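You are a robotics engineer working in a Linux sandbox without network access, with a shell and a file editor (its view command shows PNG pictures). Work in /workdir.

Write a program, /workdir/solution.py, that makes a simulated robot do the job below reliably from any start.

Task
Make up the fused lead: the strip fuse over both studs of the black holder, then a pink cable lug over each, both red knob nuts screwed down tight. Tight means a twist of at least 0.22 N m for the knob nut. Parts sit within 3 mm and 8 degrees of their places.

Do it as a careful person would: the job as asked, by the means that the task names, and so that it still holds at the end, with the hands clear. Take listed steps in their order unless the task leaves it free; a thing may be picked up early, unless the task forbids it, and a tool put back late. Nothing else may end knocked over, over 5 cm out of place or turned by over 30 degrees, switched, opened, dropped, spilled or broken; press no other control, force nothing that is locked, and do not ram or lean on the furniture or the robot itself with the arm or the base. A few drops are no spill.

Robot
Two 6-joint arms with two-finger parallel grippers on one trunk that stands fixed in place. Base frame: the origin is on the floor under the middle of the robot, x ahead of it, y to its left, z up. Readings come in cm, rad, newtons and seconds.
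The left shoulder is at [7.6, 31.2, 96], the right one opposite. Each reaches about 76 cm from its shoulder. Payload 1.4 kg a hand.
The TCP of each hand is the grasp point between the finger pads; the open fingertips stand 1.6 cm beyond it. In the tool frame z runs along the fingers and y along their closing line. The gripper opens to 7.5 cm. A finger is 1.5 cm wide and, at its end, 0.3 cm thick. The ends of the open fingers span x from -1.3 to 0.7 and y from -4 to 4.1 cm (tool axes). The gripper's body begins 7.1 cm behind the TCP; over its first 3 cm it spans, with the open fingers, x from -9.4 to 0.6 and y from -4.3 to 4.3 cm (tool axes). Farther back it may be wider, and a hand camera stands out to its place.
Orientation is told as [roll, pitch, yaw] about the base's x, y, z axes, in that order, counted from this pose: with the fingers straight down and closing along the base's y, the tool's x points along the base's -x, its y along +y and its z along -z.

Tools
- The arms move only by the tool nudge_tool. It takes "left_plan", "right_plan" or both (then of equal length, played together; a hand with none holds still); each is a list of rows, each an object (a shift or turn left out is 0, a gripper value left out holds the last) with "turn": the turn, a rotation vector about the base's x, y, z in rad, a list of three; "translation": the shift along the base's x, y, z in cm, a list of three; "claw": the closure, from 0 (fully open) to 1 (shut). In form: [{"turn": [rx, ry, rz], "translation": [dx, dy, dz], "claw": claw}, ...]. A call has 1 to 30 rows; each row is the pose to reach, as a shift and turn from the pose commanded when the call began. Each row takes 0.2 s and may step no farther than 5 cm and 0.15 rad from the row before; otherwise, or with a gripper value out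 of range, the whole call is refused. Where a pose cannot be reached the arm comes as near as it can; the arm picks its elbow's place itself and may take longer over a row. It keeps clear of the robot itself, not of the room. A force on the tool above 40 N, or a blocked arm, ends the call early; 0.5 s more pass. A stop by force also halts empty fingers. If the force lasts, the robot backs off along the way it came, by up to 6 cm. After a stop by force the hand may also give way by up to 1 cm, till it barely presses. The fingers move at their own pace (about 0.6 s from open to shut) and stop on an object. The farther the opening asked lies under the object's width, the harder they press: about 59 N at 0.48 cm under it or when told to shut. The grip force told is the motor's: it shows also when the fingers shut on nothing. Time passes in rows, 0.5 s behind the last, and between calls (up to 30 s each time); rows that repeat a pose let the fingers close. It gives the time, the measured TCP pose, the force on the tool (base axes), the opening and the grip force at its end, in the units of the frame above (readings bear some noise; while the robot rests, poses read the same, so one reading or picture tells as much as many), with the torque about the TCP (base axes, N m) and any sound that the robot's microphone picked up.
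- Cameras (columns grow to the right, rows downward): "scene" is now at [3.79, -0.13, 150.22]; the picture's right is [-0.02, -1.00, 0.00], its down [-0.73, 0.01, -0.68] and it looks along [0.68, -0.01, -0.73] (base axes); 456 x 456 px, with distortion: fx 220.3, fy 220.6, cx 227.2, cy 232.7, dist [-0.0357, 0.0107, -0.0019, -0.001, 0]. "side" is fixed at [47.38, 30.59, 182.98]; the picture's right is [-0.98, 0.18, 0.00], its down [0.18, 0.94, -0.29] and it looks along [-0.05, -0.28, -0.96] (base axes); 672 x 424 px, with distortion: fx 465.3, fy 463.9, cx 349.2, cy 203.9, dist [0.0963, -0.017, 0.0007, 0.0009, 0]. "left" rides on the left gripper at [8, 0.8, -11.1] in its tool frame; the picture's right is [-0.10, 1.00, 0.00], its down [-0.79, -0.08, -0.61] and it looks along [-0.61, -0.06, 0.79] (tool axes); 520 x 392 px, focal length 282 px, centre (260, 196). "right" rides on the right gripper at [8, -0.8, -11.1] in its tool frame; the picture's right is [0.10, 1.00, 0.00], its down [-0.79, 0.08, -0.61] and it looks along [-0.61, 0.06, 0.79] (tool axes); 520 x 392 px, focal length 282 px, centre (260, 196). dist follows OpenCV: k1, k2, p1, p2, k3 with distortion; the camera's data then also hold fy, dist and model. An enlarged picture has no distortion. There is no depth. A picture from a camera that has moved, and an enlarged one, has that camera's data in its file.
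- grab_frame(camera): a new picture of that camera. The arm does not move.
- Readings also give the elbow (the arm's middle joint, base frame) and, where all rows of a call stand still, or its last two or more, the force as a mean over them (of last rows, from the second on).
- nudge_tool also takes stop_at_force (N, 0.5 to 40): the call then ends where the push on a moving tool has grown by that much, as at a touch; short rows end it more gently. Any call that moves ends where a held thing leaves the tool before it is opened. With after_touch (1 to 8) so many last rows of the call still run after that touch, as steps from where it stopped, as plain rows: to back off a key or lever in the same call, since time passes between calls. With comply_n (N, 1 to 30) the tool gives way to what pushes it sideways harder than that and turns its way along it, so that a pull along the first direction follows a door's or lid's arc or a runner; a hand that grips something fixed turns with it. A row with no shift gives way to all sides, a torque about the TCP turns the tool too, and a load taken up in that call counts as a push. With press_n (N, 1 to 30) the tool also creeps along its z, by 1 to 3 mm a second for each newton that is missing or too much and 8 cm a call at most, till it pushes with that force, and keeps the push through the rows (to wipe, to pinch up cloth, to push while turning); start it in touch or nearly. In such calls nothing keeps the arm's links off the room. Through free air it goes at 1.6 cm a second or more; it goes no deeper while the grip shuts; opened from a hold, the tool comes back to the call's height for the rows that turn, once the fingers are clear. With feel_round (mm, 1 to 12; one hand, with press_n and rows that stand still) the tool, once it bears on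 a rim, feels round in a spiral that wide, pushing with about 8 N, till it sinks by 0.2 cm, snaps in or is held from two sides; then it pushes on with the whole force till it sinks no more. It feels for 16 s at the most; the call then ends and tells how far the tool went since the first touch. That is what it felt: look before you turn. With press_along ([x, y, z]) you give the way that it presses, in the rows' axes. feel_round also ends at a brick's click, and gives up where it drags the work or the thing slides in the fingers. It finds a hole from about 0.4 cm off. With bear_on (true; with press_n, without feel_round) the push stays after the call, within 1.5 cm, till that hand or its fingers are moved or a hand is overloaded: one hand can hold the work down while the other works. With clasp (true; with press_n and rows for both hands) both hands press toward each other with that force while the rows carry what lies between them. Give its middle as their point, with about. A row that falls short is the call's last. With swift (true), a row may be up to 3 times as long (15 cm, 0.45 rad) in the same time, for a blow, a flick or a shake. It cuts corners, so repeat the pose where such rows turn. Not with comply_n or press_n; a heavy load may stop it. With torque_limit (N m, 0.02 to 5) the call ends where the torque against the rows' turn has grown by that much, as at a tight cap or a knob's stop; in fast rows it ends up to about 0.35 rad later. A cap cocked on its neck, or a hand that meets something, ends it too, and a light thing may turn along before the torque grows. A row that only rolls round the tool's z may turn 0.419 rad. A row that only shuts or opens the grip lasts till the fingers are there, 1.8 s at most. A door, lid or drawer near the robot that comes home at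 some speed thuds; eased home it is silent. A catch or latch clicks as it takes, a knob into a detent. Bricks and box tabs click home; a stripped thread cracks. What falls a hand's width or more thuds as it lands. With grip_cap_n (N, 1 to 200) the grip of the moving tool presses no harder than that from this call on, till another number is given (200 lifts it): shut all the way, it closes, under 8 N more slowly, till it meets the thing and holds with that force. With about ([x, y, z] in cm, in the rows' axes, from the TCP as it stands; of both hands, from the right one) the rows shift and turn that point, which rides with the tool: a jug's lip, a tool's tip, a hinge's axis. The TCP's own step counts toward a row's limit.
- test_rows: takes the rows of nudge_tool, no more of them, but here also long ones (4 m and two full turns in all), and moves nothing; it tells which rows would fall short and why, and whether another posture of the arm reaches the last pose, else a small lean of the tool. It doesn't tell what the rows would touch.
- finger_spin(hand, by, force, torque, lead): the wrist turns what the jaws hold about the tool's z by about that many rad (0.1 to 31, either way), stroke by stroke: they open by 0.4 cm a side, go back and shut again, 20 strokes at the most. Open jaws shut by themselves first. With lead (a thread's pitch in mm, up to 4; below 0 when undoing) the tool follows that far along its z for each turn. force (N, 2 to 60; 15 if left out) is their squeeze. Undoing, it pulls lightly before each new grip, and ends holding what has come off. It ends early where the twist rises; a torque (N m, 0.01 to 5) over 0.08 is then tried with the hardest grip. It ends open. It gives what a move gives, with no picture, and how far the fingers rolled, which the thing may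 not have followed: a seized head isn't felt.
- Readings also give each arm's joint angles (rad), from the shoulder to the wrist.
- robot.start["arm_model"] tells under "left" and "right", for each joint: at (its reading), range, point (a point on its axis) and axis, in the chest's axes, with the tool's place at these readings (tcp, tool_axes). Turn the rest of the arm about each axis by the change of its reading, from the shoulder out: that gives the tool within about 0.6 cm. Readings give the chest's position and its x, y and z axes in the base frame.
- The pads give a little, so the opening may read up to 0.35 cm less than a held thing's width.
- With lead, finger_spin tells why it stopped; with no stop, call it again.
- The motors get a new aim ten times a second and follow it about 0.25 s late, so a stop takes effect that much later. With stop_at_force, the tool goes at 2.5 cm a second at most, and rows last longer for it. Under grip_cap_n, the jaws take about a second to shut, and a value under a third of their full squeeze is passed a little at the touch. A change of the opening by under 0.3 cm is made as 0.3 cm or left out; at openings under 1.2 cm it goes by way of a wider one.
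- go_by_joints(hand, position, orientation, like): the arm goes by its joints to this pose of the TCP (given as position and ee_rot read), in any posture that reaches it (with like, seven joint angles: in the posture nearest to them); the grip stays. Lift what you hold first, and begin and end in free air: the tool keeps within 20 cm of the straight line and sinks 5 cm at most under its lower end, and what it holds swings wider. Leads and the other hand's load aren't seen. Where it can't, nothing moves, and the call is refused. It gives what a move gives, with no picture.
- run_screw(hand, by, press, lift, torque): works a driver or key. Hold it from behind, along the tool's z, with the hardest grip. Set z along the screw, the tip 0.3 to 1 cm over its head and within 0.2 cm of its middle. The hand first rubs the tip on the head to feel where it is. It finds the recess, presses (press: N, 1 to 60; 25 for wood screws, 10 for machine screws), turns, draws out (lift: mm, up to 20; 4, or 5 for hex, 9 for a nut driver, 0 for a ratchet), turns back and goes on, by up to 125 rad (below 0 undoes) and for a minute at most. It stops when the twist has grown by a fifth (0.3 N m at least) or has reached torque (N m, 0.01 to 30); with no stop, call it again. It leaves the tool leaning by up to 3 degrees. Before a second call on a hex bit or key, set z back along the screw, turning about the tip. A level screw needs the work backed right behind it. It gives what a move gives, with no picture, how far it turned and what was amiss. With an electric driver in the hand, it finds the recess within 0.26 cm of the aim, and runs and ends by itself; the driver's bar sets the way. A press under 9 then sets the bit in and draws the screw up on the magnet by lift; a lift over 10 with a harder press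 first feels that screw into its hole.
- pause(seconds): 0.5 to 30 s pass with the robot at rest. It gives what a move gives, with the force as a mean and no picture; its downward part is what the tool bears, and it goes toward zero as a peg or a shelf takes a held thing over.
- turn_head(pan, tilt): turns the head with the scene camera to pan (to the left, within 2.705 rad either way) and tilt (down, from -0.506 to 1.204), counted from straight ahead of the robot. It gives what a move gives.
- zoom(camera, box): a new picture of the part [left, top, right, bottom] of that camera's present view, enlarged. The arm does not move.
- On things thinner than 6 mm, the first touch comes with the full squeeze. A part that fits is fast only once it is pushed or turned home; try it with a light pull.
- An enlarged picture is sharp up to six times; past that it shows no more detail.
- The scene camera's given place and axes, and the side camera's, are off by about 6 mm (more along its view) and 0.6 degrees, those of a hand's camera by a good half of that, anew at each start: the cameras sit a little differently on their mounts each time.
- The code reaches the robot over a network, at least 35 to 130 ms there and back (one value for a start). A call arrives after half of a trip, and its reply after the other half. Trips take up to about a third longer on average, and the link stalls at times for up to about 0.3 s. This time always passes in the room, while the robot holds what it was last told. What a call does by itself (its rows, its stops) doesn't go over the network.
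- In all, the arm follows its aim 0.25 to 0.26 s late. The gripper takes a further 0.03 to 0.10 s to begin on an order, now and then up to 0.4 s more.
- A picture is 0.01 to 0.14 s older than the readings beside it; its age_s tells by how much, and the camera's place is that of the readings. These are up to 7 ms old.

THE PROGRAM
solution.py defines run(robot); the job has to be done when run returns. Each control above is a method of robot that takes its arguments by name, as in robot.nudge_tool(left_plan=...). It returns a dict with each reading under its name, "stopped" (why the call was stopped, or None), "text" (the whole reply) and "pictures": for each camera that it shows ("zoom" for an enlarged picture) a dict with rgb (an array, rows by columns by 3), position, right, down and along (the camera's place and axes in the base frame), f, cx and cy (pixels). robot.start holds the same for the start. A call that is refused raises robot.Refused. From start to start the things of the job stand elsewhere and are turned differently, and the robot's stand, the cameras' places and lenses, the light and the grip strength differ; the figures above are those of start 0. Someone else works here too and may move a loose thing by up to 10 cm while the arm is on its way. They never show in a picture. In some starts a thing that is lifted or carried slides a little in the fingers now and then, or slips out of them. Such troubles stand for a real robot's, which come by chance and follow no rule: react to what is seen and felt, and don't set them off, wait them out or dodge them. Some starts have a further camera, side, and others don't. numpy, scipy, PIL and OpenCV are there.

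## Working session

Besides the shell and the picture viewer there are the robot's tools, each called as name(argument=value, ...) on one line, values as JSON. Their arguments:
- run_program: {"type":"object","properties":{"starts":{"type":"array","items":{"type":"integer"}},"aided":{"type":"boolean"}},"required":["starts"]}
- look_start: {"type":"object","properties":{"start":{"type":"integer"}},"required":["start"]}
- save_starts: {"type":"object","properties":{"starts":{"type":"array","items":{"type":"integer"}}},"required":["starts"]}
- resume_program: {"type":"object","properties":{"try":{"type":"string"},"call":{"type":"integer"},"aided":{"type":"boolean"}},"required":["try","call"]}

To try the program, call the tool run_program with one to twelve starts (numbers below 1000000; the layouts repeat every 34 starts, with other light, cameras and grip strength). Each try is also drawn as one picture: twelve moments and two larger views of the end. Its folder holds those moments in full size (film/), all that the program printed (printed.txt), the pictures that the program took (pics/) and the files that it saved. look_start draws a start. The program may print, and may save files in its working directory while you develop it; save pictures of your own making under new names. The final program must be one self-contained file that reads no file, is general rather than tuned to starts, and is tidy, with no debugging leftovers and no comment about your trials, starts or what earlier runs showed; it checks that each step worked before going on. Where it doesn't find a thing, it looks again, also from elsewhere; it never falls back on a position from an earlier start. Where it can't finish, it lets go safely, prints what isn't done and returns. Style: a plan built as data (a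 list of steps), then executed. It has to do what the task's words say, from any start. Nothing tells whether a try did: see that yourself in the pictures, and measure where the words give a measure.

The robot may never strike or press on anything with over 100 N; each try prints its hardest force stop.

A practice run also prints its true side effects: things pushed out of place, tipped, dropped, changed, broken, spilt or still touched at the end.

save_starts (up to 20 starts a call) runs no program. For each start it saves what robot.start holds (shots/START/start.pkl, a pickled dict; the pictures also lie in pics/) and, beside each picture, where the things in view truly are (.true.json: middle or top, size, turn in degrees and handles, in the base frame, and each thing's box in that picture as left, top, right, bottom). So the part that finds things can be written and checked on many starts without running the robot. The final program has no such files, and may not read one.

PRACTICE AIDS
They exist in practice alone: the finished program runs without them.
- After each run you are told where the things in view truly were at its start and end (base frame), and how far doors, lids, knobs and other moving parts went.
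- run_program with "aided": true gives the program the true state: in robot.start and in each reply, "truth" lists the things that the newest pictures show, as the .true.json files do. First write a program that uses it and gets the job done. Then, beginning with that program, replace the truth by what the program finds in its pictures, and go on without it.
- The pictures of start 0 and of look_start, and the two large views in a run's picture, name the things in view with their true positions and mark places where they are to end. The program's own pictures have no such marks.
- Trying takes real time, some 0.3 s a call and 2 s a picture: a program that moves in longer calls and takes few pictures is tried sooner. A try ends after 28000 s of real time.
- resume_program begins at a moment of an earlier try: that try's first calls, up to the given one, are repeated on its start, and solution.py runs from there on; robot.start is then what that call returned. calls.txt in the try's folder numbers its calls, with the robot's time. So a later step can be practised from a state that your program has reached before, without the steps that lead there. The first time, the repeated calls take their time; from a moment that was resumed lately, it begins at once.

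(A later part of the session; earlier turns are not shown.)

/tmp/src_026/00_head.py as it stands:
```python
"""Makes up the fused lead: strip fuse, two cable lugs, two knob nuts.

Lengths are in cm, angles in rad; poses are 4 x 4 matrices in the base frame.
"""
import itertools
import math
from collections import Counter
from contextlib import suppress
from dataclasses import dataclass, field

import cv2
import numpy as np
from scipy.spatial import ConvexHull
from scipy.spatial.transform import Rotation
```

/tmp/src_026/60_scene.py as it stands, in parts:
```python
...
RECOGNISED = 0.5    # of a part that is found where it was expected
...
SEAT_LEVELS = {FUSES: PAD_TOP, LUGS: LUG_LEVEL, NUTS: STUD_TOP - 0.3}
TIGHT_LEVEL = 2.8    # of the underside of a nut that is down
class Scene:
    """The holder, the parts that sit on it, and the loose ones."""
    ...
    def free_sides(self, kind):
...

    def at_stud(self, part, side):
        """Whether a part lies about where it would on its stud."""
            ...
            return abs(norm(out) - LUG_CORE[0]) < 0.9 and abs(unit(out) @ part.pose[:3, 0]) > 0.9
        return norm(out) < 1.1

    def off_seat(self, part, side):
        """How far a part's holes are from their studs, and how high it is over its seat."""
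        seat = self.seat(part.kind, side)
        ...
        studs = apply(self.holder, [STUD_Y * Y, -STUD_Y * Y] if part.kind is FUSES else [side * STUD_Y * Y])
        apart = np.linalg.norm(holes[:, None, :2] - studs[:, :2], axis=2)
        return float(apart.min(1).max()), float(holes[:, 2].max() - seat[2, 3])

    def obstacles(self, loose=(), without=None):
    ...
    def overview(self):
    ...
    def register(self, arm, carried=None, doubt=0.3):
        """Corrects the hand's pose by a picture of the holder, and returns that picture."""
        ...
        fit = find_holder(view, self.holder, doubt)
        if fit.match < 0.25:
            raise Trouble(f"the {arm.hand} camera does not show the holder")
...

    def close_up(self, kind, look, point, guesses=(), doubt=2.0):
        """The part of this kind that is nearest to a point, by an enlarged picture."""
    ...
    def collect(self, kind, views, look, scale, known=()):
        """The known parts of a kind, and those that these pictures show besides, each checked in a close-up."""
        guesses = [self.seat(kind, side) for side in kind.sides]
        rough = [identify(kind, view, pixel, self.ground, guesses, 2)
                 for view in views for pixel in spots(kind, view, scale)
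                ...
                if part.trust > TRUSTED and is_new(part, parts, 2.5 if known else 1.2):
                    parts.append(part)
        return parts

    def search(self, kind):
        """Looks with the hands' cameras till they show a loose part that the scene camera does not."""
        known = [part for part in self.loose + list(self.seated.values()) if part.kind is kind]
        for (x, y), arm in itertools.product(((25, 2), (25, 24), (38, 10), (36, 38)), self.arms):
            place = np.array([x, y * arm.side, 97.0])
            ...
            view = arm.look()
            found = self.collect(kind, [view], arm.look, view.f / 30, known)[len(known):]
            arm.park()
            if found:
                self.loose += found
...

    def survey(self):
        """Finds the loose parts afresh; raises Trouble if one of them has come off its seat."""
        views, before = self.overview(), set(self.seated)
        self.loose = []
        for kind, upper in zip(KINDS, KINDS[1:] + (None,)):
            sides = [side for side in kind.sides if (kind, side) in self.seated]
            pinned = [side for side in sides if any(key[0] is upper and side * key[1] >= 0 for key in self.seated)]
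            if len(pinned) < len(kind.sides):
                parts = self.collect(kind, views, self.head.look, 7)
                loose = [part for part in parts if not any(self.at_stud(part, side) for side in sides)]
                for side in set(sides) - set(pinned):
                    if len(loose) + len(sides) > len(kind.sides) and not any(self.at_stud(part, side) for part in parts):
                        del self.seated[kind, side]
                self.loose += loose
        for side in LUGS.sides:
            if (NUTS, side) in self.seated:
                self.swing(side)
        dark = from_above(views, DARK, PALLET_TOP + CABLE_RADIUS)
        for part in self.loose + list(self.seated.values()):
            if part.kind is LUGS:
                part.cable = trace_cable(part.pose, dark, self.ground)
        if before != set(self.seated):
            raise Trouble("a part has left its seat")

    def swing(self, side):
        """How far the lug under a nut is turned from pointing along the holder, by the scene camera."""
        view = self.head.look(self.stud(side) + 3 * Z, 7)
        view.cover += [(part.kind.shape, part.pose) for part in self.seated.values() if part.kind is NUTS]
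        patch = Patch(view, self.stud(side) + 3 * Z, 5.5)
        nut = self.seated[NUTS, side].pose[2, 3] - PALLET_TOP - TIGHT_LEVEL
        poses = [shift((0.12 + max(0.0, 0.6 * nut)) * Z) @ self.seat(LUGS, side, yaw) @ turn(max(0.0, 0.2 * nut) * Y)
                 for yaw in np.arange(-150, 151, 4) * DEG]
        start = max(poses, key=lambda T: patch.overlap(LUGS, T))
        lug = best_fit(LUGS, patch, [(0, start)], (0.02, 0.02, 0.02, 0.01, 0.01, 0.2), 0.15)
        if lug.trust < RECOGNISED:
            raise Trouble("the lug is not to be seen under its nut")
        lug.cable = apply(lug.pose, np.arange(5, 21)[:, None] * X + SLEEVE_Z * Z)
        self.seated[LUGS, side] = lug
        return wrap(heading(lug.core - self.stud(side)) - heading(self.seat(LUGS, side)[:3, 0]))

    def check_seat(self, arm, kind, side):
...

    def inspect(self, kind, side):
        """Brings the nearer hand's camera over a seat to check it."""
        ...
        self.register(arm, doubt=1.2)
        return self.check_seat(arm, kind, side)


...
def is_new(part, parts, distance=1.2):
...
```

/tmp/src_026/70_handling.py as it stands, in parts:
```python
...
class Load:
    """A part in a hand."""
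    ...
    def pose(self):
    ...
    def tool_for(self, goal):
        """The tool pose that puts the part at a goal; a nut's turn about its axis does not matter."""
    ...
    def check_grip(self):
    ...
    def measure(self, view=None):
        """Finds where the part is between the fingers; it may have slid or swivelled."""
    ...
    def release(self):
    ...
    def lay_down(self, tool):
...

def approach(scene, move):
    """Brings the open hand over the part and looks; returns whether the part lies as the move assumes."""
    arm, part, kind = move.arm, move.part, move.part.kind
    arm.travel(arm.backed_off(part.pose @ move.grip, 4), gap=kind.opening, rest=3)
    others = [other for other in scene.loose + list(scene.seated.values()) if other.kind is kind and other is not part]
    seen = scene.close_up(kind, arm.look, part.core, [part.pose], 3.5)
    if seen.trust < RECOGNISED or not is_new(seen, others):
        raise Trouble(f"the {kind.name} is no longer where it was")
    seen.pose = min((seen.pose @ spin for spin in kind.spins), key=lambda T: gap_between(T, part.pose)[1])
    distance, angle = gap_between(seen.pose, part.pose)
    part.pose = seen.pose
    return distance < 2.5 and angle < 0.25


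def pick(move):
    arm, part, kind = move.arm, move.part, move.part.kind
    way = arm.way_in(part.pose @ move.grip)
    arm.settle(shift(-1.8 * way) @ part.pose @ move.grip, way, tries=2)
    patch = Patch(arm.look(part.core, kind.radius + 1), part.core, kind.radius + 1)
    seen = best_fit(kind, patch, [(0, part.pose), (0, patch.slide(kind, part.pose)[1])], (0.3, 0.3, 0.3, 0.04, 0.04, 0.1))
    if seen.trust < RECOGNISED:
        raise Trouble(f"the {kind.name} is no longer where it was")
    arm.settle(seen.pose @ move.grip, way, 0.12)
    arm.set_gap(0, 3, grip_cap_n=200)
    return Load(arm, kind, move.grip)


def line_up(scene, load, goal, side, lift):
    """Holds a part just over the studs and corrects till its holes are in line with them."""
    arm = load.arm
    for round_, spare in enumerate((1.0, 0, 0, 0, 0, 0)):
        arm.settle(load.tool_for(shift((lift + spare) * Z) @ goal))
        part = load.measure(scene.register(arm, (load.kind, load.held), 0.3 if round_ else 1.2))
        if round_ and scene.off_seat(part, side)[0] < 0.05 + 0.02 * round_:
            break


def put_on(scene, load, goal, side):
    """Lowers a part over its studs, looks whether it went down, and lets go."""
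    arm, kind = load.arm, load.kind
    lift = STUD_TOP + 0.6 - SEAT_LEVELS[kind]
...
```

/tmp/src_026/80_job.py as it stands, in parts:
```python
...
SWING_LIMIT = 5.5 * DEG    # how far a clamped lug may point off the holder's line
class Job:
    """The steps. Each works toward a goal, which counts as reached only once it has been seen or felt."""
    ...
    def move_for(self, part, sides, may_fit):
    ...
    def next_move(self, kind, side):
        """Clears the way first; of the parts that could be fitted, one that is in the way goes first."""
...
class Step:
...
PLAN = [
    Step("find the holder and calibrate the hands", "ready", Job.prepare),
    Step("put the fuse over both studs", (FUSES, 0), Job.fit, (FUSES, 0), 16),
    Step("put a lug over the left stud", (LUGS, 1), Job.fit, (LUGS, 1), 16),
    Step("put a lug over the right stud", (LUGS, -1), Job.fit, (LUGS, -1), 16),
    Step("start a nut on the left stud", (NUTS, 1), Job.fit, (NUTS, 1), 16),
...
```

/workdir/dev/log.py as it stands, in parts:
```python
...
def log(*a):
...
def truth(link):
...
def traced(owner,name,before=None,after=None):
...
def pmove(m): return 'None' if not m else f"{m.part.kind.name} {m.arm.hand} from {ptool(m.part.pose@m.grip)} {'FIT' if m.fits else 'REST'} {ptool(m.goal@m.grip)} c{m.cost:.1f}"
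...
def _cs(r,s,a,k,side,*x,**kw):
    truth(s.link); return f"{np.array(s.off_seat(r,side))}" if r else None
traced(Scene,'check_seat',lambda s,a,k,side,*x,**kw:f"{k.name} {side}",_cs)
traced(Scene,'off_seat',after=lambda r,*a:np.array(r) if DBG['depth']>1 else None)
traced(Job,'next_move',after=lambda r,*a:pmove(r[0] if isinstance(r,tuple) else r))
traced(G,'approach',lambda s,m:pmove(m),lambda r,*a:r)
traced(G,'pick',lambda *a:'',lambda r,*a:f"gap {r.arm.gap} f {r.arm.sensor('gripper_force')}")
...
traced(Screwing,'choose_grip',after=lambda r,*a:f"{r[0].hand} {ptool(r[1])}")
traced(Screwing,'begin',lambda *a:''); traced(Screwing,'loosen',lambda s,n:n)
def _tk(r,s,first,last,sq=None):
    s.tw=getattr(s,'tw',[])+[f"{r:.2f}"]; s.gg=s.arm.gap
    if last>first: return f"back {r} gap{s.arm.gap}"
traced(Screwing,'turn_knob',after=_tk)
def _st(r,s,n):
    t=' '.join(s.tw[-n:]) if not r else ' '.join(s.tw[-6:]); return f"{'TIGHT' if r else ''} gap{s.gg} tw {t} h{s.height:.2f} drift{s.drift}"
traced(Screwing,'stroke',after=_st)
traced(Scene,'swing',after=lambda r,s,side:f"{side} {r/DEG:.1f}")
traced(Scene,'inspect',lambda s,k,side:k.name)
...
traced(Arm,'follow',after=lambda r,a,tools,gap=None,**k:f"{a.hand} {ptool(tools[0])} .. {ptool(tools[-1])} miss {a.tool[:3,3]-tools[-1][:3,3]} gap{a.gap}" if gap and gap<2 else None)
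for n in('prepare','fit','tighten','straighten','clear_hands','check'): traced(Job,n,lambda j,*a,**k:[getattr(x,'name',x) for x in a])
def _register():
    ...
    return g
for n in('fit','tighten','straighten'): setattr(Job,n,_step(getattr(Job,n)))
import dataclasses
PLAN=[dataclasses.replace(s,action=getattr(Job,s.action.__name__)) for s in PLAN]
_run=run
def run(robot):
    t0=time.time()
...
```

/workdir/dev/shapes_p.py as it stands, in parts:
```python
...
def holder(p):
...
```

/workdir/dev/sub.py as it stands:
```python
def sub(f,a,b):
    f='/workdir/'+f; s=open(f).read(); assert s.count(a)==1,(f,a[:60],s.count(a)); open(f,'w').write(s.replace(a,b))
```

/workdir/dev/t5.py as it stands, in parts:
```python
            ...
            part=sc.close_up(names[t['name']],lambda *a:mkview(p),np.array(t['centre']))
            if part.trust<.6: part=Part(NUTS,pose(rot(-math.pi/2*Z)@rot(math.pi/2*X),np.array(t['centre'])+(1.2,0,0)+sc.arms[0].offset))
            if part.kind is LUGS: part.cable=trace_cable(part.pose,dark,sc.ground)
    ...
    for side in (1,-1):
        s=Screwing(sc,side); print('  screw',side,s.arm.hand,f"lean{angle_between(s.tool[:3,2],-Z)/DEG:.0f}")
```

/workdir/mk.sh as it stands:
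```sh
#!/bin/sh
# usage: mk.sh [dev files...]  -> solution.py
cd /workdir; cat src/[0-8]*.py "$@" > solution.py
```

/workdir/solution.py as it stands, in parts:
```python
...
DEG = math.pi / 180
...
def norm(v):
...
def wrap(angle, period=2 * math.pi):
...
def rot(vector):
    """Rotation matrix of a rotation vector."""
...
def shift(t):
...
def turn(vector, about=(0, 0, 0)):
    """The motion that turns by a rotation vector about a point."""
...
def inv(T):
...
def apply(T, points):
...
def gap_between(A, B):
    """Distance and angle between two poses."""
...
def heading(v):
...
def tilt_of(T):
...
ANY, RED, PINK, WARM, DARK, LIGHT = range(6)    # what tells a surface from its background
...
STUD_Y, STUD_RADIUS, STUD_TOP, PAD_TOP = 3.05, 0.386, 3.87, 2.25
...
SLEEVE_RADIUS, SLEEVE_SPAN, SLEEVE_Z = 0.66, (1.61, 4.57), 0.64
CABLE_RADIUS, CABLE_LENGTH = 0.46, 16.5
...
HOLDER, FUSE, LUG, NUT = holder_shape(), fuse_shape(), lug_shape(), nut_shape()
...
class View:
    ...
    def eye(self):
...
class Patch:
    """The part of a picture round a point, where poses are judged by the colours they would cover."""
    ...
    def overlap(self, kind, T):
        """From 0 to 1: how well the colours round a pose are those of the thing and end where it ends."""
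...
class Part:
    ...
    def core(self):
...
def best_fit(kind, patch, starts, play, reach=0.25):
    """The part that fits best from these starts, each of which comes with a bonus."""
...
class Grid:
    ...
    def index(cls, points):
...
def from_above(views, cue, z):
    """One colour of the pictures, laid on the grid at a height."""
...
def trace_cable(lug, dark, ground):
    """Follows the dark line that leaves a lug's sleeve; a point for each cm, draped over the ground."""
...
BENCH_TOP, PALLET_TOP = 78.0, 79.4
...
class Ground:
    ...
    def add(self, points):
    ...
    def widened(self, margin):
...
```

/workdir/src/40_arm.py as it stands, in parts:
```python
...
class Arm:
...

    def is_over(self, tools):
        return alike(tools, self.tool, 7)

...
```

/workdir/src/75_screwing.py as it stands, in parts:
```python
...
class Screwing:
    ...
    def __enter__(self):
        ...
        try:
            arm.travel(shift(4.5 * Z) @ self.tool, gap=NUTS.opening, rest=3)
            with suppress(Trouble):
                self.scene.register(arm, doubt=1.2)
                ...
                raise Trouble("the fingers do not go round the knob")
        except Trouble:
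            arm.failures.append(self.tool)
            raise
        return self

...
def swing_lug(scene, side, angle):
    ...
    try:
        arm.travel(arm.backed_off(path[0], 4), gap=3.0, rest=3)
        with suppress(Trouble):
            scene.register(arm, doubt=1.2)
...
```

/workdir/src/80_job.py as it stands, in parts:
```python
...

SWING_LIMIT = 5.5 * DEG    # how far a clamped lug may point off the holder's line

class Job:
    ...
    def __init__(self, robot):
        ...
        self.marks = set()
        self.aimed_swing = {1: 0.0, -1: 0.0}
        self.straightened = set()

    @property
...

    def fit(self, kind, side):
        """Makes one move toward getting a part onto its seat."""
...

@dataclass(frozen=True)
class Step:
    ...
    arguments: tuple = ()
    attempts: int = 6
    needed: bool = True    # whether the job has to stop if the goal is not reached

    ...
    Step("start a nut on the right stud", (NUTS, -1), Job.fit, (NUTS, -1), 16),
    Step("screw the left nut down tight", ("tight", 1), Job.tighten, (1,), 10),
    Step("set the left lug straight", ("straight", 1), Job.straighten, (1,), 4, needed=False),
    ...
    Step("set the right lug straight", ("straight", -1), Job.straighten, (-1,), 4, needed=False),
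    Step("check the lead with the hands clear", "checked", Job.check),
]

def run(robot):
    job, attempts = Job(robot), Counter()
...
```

```bash
cd /workdir && cat > /tmp/ed.py <<'E'
import sys,re; sys.path.insert(0,'dev')
from sub import sub
s=open('src/60_scene.py').read()
a=s.index('    def survey(self):'); b=s.index('    def inspect(self')
s=s[:a]+'''    def survey(self):
        """Finds the loose parts afresh; raises Trouble if one of them has come off its seat."""
        views, before = self.overview(), set(self.seated)
        for side in LUGS.sides:
            if (LUGS, side) in self.seated:
                self.look_at_stud(side)
        self.loose = self.loose_fuse_or_lugs(FUSES, LUGS, views) + self.loose_fuse_or_lugs(LUGS, NUTS, views)
        self.loose += self.loose_nuts(self.collect(NUTS, views, self.head.look, 7, self.seated_parts(NUTS)))
        dark = from_above(views, DARK, PALLET_TOP + CABLE_RADIUS)
        for part in self.loose + self.seated_parts(LUGS):
            if part.kind is LUGS:
                part.cable = trace_cable(part.pose, dark, self.ground)
        if before - set(self.seated):
            raise Trouble("a part has left its seat")

    def loose_fuse_or_lugs(self, kind, upper, views):
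        """The loose parts of a kind; one that was seated counts as loose if it is seen elsewhere."""
        sides = [side for side in kind.sides if (kind, side) in self.seated]
        pinned = [side for side in sides if any(key[0] is upper and side * key[1] >= 0 for key in self.seated)]
        parts = self.collect(kind, views, self.head.look, 7) if len(pinned) < len(kind.sides) else []
        loose = [part for part in parts if not any(self.at_stud(part, side) for side in sides)]
        for side in set(sides) - set(pinned):
            if len(loose) + len(sides) > len(kind.sides) and not any(self.at_stud(part, side) for part in parts):
                del self.seated[kind, side]
        return loose

    def loose_nuts(self, nuts):
        """A nut over a lug may be on the thread, where it would take the holder along if it were picked."""
        sides = [side for side in LUGS.sides if (LUGS, side) in self.seated]
        return [nut for nut in nuts if not any(self.at_stud(nut, side) for side in sides)]

    def look_at_stud(self, side):
        """Notes by the scene camera whether a nut is on a stud, and how the lug under it is turned."""
        middle = self.stud(side) + 3.5 * Z
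        view = self.head.look(middle, 7)
        starts = [(0, shift(-drop * Z) @ self.seat(NUTS, side, yaw * DEG)) for drop in (0, 0.4, 0.8) for yaw in (0, 30)]
        nut = best_fit(NUTS, Patch(view, middle, 3), starts, (0.01, 0.1, 0.4, 0.01, 0.01, 0.2), 0.15)
        if nut.trust < RECOGNISED:
            self.seated.pop((NUTS, side), None)
            return
        self.seated[NUTS, side] = nut
        view.cover += [(NUT, part.pose) for part in self.seated_parts(NUTS)]
        patch, play = Patch(view, middle, 5.5), max(0.0, self.nut_height(side))
        poses = [shift((0.12 + 0.6 * play) * Z) @ self.seat(LUGS, side, yaw) @ turn(0.2 * play * Y)
                 for yaw in np.arange(-150, 151, 4) * DEG]
        start = max(poses, key=lambda T: patch.overlap(LUGS, T))
        lug = best_fit(LUGS, patch, [(0, start)], (0.02, 0.02, 0.02, 0.01, 0.01, 0.2), 0.15)
        lug.cable = apply(lug.pose, np.arange(5, 21)[:, None] * X + SLEEVE_Z * Z)
        self.seated[LUGS, side] = lug

    def nut_height(self, side):
        return float(self.seated[NUTS, side].pose[2, 3] - PALLET_TOP - TIGHT_LEVEL)

    def swing(self, side):
        """Looks how far the lug under a nut is turned from pointing along the holder."""
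        self.park()
        self.look_at_stud(side)
        if (NUTS, side) not in self.seated:
            raise Trouble("the nut is not on its stud")
        lug = self.seated[LUGS, side]
        return wrap(heading(lug.core - self.stud(side)) - heading(self.seat(LUGS, side)[:3, 0]))

    def check_seat(self, arm, kind, side):
        """Looks with a hand's camera whether the fuse or a lug is over its studs, and notes it if so."""
        seat = self.seat(kind, side)
        view, guesses = self.register(arm, (kind, inv(arm.tool) @ seat)), [seat]
        if kind is LUGS:
            guesses += [self.seat(kind, side, yaw * DEG) @ turn(0.12 * Y, 4 * X) for yaw in (-24, -12, 0, 12, 24)]
        patch = Patch(view, apply(seat, kind.core), kind.radius + 1.2)
        part = best_fit(kind, patch, [(0, T) for T in guesses], (0.2, 0.2, 0.4, 0.08, 0.08, 0.2))
        miss, above = self.off_seat(part, side)
        if part.trust < RECOGNISED or norm(miss) > 0.7 or above > (1.2 if kind is LUGS else 0.8) or tilt_of(part.pose) > 0.45:
            raise Trouble(f"the {kind.name} is not on its seat")
        part.pose = shift(-miss) @ part.pose
        self.seated[kind, side] = part

'''+s[b:]
open('src/60_scene.py','w').write(s)
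f='src/60_scene.py'
sub(f,"        return self.check_seat(arm, kind, side)","        self.check_seat(arm, kind, side)")
sub(f,'''        """How far a part's holes are from their studs, and how high it is over its seat."""''','''        """The way from the stud to the part's hole, for the worse of two, and how high the part is over its seat."""''')
sub(f,'''        apart = np.linalg.norm(holes[:, None, :2] - studs[:, :2], axis=2)
        return float(apart.min(1).max()), float(holes[:, 2].max() - seat[2, 3])''','''        misses = [min(((hole - stud) * (1, 1, 0) for stud in studs), key=norm) for hole in holes]
        return max(misses, key=norm), float(holes[:, 2].max() - seat[2, 3])''')
sub(f,'''    def at_stud(self, part, side):''','''    def seated_parts(self, kind):
        return [part for part in self.seated.values() if part.kind is kind]

    def at_stud(self, part, side):''')
sub(f,"        return norm(out) < 1.1\n","        return norm(out) < 1.3\n")
sub(f,'''        """The known parts of a kind, and those that these pictures show besides, each checked in a close-up."""
        guesses = [self.seat(kind, side) for side in kind.sides]
''','''        """The parts of a kind that these pictures show besides the known ones, each checked in a close-up."""
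        if len(known) >= len(kind.sides):
            return []
        guesses = [self.seat(kind, side) for side in kind.sides]
''')
sub(f,'''                    parts.append(part)
        return parts
''','''                    parts.append(part)
        return parts[len(known):]
''')
sub(f,'''        known = [part for part in self.loose + list(self.seated.values()) if part.kind is kind]
''','''        known = [part for part in self.loose if part.kind is kind] + self.seated_parts(kind)
''')
sub(f,"view.f / 30, known)[len(known):]\n","view.f / 30, known)\n            found = self.loose_nuts(found) if kind is NUTS else found\n")
sub(f,"if fit.match < 0.25:","if fit.match < 0.25 or fit.shown < 15:")

s=open('src/70_handling.py').read()
a=s.index('def approach(')
s=s[:a]+'''def approach(scene, move):
    """Brings the open hand over the part, and notes where the hand's camera finds it."""
    arm, part, kind = move.arm, move.part, move.part.kind
    arm.travel(arm.backed_off(move.tool, 4), gap=kind.opening, rest=3)
    others = [other for other in scene.loose + scene.seated_parts(kind) if other.kind is kind and other is not part]
    seen = scene.close_up(kind, arm.look, part.core, [part.pose], 3.5)
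    if seen.trust < RECOGNISED or not is_new(seen, others):
        raise Trouble(f"the {kind.name} is no longer where it was")
    sight = part.core - part.skew - part.eye
    part.skew = seen.core - part.eye - sight * (seen.core[2] - part.eye[2]) / sight[2]
    if norm(part.skew) > 2.2:    # it has been moved
        part.eye, part.skew = seen.eye, seen.skew
    part.pose = min((seen.pose @ spin for spin in kind.spins), key=lambda T: gap_between(T, part.pose)[1])


def pick(move):
    arm, part, kind = move.arm, move.part, move.part.kind
    arm.travel(arm.backed_off(move.tool, 4), level=0)
    arm.settle(arm.backed_off(move.tool, 1.8), arm.way_in(move.tool), tries=2)
    patch = Patch(arm.look(part.core, kind.radius + 1), part.core, kind.radius + 1)
    seen = best_fit(kind, patch, [(0, part.pose), (0, patch.slide(kind, part.pose)[1])], (0.3, 0.3, 0.3, 0.04, 0.04, 0.1))
    if seen.trust < RECOGNISED:
        raise Trouble(f"the {kind.name} is no longer where it was")
    if arm.reach_for(seen.pose @ move.grip) > 0.8:
        raise Trouble(f"the fingers do not go round the {kind.name}")
    arm.set_gap(0, 3, grip_cap_n=200)
    return Load(arm, kind, move.grip)


def line_up(scene, load, goal):
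    """Brings a held part to a pose just over the studs, correcting by pictures."""
    for round_, spare in enumerate((1.2, 0, 0, 0, 0, 0)):
        load.arm.settle(load.tool_for(shift(spare * Z) @ goal))
        part = load.measure(scene.register(load.arm, (load.kind, load.held), 0.3 if round_ else 1.2))
        askew = 0 if load.kind is not FUSES else abs(wrap(heading((inv(goal) @ part.pose)[:, 0]))) * STUD_Y
        if round_ and max(norm((part.pose - goal)[:2, 3]), askew) < 0.05 + 0.02 * round_:
            break


def put_on(scene, load, goal, side):
    """Lowers a part over its studs and lets go; if it comes to stand on them, it is aimed anew."""
    arm, kind = load.arm, load.kind
    stud, bias = STUD_TOP - SEAT_LEVELS[kind], np.zeros(3)
    arm.travel(load.tool_for(shift((stud + 3.5) * Z) @ goal), step=3.0)
    for trial in 0.2 * np.array([0 * X, 0 * X, Y, -Y, X, -X]):
        line_up(scene, load, shift((stud + 0.5) * Z + bias + trial) @ goal)
        arm.slide(shift((goal[2, 3] + stud - 1.0 - load.pose[2, 3]) * Z), 0.25, rest=3)
        miss, above = scene.off_seat(load.measure(scene.register(arm, (kind, load.held))), side)
        if norm(miss) < 0.3 and (kind is NUTS or above < stud - 0.5):
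            break
        bias = np.clip(bias + 0.7 * (trial - miss), -0.4, 0.4)
        arm.slide(shift(3 * Z))
    else:
        raise Trouble(f"the {kind.name} does not go over the stud")
    if kind is NUTS:
        arm.orbit(shift(-0.2 * Z) @ load.tool_for(goal), goal[:3, 3], 0, -STROKE)
    else:
        arm.slide(shift(-(above + 0.3) * Z), 0.25)
    load.release()


def carry_out(scene, move, side):
    """Picks the part and takes it to the goal; if that fails with the part in hand, it is laid back."""
    arm = move.arm
    load = pick(move)
    try:
        load.check_grip()
        arm.withdraw(5, rest=2)
        load.measure()
        if move.fits:
            put_on(scene, load, move.goal, side)
        else:
            load.lay_down(load.tool_for(move.goal))
    except Trouble:
        arm.failures.append(move.goal @ move.grip)
        if arm.holds and gap_between(arm.tool, load.taken_at)[0] > 1:
            arm.withdraw(3)
            load.lay_down(load.taken_at)
        raise


'''
open('src/70_handling.py','w').write(s)

s=open('src/80_job.py').read()
a=s.index('    def fit(self'); b=s.index('@dataclass(frozen=True)')
s=s[:a]+'''    def go_to_part(self, kind, side):
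        """Brings a hand over the part that has to be moved next; returns the move as it looks from there."""
        move, may_fit = self.next_move(kind, side)
        for _ in range(4):
            arm, part = move.arm, move.part
            approach(self.scene, move)
            move = self.move_for(part, [side] if may_fit else self.scene.free_sides(part.kind), may_fit)
            if not move:
                raise Trouble(f"the {part.kind.name} lies out of reach")
            if move.arm.is_over(move.tool):
                return move
            if move.arm is not arm:
                arm.park()
        raise Trouble("the part looks different each time")

    def fit(self, kind, side):
        """Makes one move toward getting a part onto its seat."""
        scene = self.scene
        scene.survey()
        if any(part.kind is kind and norm(scene.off_seat(part, side)[0]) < 0.9 for part in scene.loose):
            with suppress(Trouble):
                scene.inspect(kind, side)
            scene.park()
        if (kind, side) in scene.seated:
            return
        if not any(part.kind is kind for part in scene.loose):
            scene.search(kind)
        move = self.go_to_part(kind, side)
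        with move.arm.attempt(move.tool):
            carry_out(scene, move, side)
        if move.fits and kind is NUTS:
            self.threads[side] = Thread(strokes=1)
            self.marks -= {("down", side), ("straight", side), ("tight", side)}
            scene.swing(side)
        elif move.fits:
            scene.check_seat(move.arm, kind, side)

    def run_down(self, side):
        """Screws a nut all the way down; it drags its lug round on the way, so it is eased again by one stroke."""
        self.scene.swing(side)
        with Screwing(self.scene, side, self.threads[side]) as screwing:
            screwing.screw_down()
            self.marks.add(("down", side))
            screwing.ease()

    def straighten(self, side):
        """Leads the lug back once; the cable gives, so the hand aims beyond by what was missing the last time."""
        swing = self.scene.swing(side)
        if abs(swing) < SWING_AIM:
            return self.marks.add(("straight", side))
        if abs(swing) < 4 * SWING_LIMIT and side in self.overshoot:
            self.overshoot[side] = float(np.clip(self.overshoot[side] - 0.8 * swing, -0.3, 0.3))
        swing_lug(self.scene, side, self.overshoot.setdefault(side, 0.0) - swing - math.copysign(0.05, swing))

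    def tighten(self, side):
        """Gives the nut its twist; if that has turned the lug, the nut is eased to set it straight again."""
        scene = self.scene
        scene.swing(side)
        with Screwing(scene, side, self.threads[side]) as screwing:
            screwing.screw_down()
        if abs(scene.swing(side)) > SWING_LIMIT and ("straight", side) in self.marks and self.rounds[side] < 2:
            self.rounds[side] += 1
            self.marks.discard(("straight", side))
            with Screwing(scene, side, self.threads[side]) as screwing:
                screwing.ease()
        elif scene.nut_height(side) > 0.45:
            raise Trouble("the nut is not down")
        else:
            self.marks.add(("tight", side))

    def check(self):
        self.scene.survey()
        self.marks.add("checked")

    def clear_hands(self):
        """Lets go close over the bench, lifts the hands off the work and stands them aside."""
        scene = self.scene
        for arm in scene.arms:
            if arm.holds and scene.ground and arm.tool[2, 3] > CARRY_LEVEL - 5:
                with suppress(Trouble):
                    floor = scene.obstacles().fixed.widened(3).height(arm.tool[:3, 3])
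                    arm.slide(shift(min(0.0, floor + 4 - arm.tool[2, 3]) * Z), 1.0)
            if arm.tool[2, 3] < CARRY_LEVEL - 2:
                with suppress(Trouble):
                    arm.set_gap(max(arm.gap, min(arm.gap + 1.3, NUTS.opening)), 2, grip_cap_n=200)
                with suppress(Trouble):
                    arm.withdraw(4)
            with suppress(Trouble):
                arm.park()
            with suppress(Trouble):
                arm.resync()


'''+s[b:]
open('src/80_job.py','w').write(s)
f='src/80_job.py'
sub(f,'''SWING_LIMIT = 5.5 * DEG    # how far a clamped lug may point off the holder's line''','''SWING_AIM, SWING_LIMIT = 3.5 * DEG, 6 * DEG    # how far a lug may point off the holder's line, before and after clamping''')
sub(f,'''        self.aimed_swing = {1: 0.0, -1: 0.0}
        self.straightened = set()
''','''        self.threads = {side: Thread() for side in NUTS.sides}
        self.overshoot, self.rounds = {}, Counter()
''')
s=open(f).read(); a=s.index('    Step("screw the left nut'); b=s.index('    Step("check the lead')
s=s[:a]+'''    Step("run the left nut down", ("down", 1), Job.run_down, (1,)),
    Step("set the left lug straight", ("straight", 1), Job.straighten, (1,), needed=False),
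    Step("tighten the left nut", ("tight", 1), Job.tighten, (1,)),
    Step("run the right nut down", ("down", -1), Job.run_down, (-1,)),
    Step("set the right lug straight", ("straight", -1), Job.straighten, (-1,), needed=False),
    Step("tighten the right nut", ("tight", -1), Job.tighten, (-1,)),
'''+s[b:]
s=s.replace(', 16),','),').replace("    attempts: int = 6\n","")
a=s.index('def run(robot)')
s=s[:a]+'''PATIENCE = 16    # attempts at a step; one that fails as an earlier one did counts for more


def run(robot):
    job, attempts, troubles = Job(robot), Counter(), Counter()
    while True:
        undone = [step for step in PLAN if step.goal not in job.reached]
        step = next((step for step in undone if step.needed or attempts[step] < PATIENCE), None)
        if step is None or attempts[step] >= PATIENCE:
            break
        attempts[step] += 1
        try:
            step.action(job, *step.arguments)
        except Trouble as trouble:
            print(f"Trying to {step.name}: {trouble}.")
            attempts[step] += troubles[step, str(trouble)]
            troubles[step, str(trouble)] += 1
            job.clear_hands()
    if undone:
        job.clear_hands()
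    print("Not done: " + "; ".join(step.name for step in undone) + "." if undone else "The fused lead is made up.")
'''
s=s.replace(']\n\n\nPATIENCE',']\nPATIENCE')
open(f,'w').write(s)
sub('src/40_arm.py','''    def is_over(self''','''    @contextmanager
    def attempt(self, tool):
        """Remembers a pose if what is done there fails."""
        try:
            yield
        except Trouble:
            self.failures.append(tool)
            raise

    def is_over(self''')
sub('src/00_head.py','import suppress','import contextmanager, suppress')
sub('src/75_screwing.py','''        try:
            arm.travel(shift(4.5 * Z) @ self.tool''','''        with arm.attempt(self.tool):
            arm.travel(shift(4.5 * Z) @ self.tool''')
sub('src/75_screwing.py','''        except Trouble:
            arm.failures.append(self.tool)
            raise
''','')
sub('src/75_screwing.py','''    try:
        arm.travel(arm.backed_off(path[0], 4)''','''    with arm.attempt(path[0]):
        arm.travel(arm.backed_off(path[0], 4)''')
sub('src/75_screwing.py','''    except Trouble:
        arm.failures.append(path[0])
        raise
''','')
sub(f,'''            approach(self.scene, move)
''','''            with arm.attempt(move.tool):
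                approach(self.scene, move)
''')
# ---- dev logger
f='dev/log.py'
sub(f,'''    truth(s.link); return f"{np.array(s.off_seat(r,side))}" if r else None''','''    truth(s.link); return 'ok' ''')
sub(f,"after=lambda r,*a:np.array(r) if","after=lambda r,*a:np.r_[r[0][:2],r[1]] if")
sub(f,"lambda s,m:pmove(m),lambda r,*a:r)","lambda s,m:pmove(m),lambda r,s,m:f'skew {m.part.skew}')\ntraced(Job,'go_to_part',after=lambda r,*a:pmove(r))\ntraced(Arm,'reach_for',after=lambda r,*a:f'short {r:.2f}')")
sub(f,"traced(Screwing,'begin',lambda *a:''); traced(Screwing,'loosen',lambda s,n:n)","traced(Screwing,'__enter__',lambda *a:''); traced(Screwing,'ease',lambda s,n=1:n)")
sub(f,"def _tk(r,s,first,last,sq=None):","def _tk(r,s,angle,sq=None):")
sub(f,"    if last>first: return","    if angle==0: return")
sub(f,"h{s.height:.2f}","n{s.thread.strokes:.2f}")
sub(f,'''after=lambda r,s,side:f"{side} {r/DEG:.1f}")''','''after=lambda r,s,side:(truth(s.link),f"{side} {r/DEG:.1f} nut height {s.nut_height(side):.2f}")[1])''')
sub(f,"for n in('prepare','fit','tighten',","for n in('prepare','fit','run_down','tighten',")
sub(f,"for n in('fit','tighten',","for n in('fit','run_down','tighten',")
sub('dev/t5.py',"+sc.arms[0].offset))","+sc.arms[0].offset),1,np.zeros(3))")
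sub('dev/t5.py',"Screwing(sc,side)","Screwing(sc,side,Thread())")
E
python3 /tmp/ed.py && ./mk.sh && python3 -m pyflakes solution.py; cat > /tmp/t.py <<'E'
import sys; sys.path.insert(0,'/workdir/dev')
from vlib import *
import re
print(THREAD_STROKES)
class Rb: start=pickle.load(open('/workdir/shots/0/start.pkl','rb'))
for run in ('58','68','74','73'):
    txt=open(f'/workdir/runs/026_start{run}/log.txt').read().splitlines()
    m=[x for x in (re.search(r'locate_holder -> \[(.*?)\] y(\S+)',l) for l in txt) if x][0]
    sc=Scene(Rb); sc.holder=pose(rot(float(m[2])*DEG*Z),np.array(m[1].split(),float)); out=[]
    for i,l in enumerate(txt):
        if 'is not on its seat' in l and 'nut' in l: break
        m=re.search(r'swing -> (\S+) (\S+)',l)
        if m:
            v,_=load(f"/workdir/runs/026_start{run}/{re.search(r'd\d+',txt[i-1])[0]}_lug.pkl"); v.cover=v.cover[:1]
            sc.head.look=lambda *a:v; side=int(m[1]); sc.seated={}; sc.look_at_stud(side)
            out.append(f"{side}:{sc.nut_height(side):.2f}/{sc.seated[NUTS,side].trust:.2f}" if (NUTS,side) in sc.seated else f"{side}:none")
        elif i and 'best_fit' in l and 'lug' in l and 'survey' in txt[i-1] and run=='73' and len(out)<3:
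            v,_=load(f"/workdir/runs/026_start{run}/{re.search(r'd\d+',l)[0]}_lug.pkl"); sc.head.look=lambda *a:v; sc.seated={}; sc.look_at_stud(1); out.append(str(len(sc.seated)))
    print(run,*out)
E
python3 /tmp/t.py; python3 dev/t5.py 73 82
```

```text
37
58 1:0.51/0.78 1:0.51/0.79 1:-0.26/0.76 1:-0.23/0.77 1:-0.21/0.76 1:-0.20/0.76 1:-0.18/0.75 -1:0.52/0.78 -1:-0.21/0.78 -1:-0.16/0.79 -1:-0.15/0.76 -1:-0.16/0.76 -1:-0.15/0.76 -1:-0.15/0.75 -1:-0.15/0.75 -1:-0.21/0.75 -1:-0.14/0.76 -1:-0.15/0.75 -1:-0.15/0.75 -1:-0.14/0.76 -1:-0.15/0.75 -1:-0.14/0.76
68 1:0.59/0.80 1:0.59/0.80 1:0.59/0.80 1:-0.10/0.76 1:-0.13/0.76 1:-0.15/0.74 1:-0.16/0.74 1:-0.15/0.75 1:-0.15/0.74 1:-0.16/0.74 1:-0.09/0.75
74 1:0.62/0.82 1:0.58/0.82 1:-0.16/0.80 1:-0.18/0.80 1:-0.18/0.79 1:-0.19/0.79 1:-0.15/0.79 -1:0.56/0.82 -1:-0.16/0.82 -1:-0.08/0.81 -1:-0.16/0.83 -1:-0.10/0.83 -1:-0.08/0.81 -1:-0.08/0.81 -1:-0.09/0.81 -1:-0.08/0.81 -1:-0.09/0.81
73 0 0 0
== 73 [42. -8.]
  lug 1 | nut [37. 11.] t1 left lean1/side-0/cam/room0.72 -> [ 28. -12.] tilt0 lean0/side0/body/room0.42 c2.5 1.0s
  lug -1 | lug [ 23. -15.] t36 right lean33/side24/body/room0.22 -> FIT tilt0 lean23/side-12/body/room0.35 c3.2 0.5s
  screw 1 right lean4
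  screw -1 right lean4
== 82 [38. -3.]
  lug -1 | lug [48. 22.] t122 left lean26/side-26/body/room0.45 -> [30.  9.] tilt65 lean31/side31/cam/room0.89 c9.4 0.5s
  lug -1 | lug [30.  9.] t65 left lean17/side-17/cam/room0.62 -> [30.  9.] tilt25 lean23/side23/cam/room0.33 c4.6 0.5s
  screw 1 right lean4
  screw -1 right lean4
python3.13: No module named pyflakes
```

```bash
cd /workdir && sed -i 's/scene.nut_height(side) > 0.45/scene.nut_height(side) > 0.25/' src/80_job.py && python3 - <<'E'
import sys; sys.path.insert(0,'dev')
from sub import sub
sub('dev/log.py',"_run=run\n","import os\nif os.getcwd().split('start')[-1].isdigit() and 1000<=int(os.getcwd().split('start')[-1])<3000: PLAN=PLAN[:6]\n_run=run\n")
E
cat > dev/names.py <<'E'
import ast,builtins,symtable,sys
src=open('/workdir/solution.py').read(); top=symtable.symtable(src,'s','exec')
defined={s.get_name() for s in top.get_symbols() if s.is_assigned() or s.is_imported() or s.is_namespace()}|set(dir(builtins))
used=set()
def walk(t):
    for s in t.get_symbols():
        if s.is_global() and s.is_referenced():
            used.add(s.get_name())
            if s.get_name() not in defined: print('undefined',s.get_name(),t.get_name())
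    for c in t.get_children(): walk(c)
walk(top)
print('unused globals:',sorted(defined-used-set(dir(builtins))))
tree=ast.parse(src); attrs={n.attr for n in ast.walk(tree) if isinstance(n,ast.Attribute)}
print('unused methods:',[f.name for c in tree.body if isinstance(c,ast.ClassDef) for f in c.body if isinstance(f,ast.FunctionDef) and f.name not in attrs and not f.name.startswith('__')])
print('long lines:',sum(len(l)>125 for l in src.splitlines()),'of',len(src.splitlines()))
E
./mk.sh && python3 dev/names.py; ./mk.sh dev/log.py && python3 -c "
import os; os.chdir('/tmp'); exec(open('/workdir/solution.py').read())"
```

```text
unused globals: ['KINDS', 'run', 'swing']
unused methods: []
long lines: 1 of 1964
```

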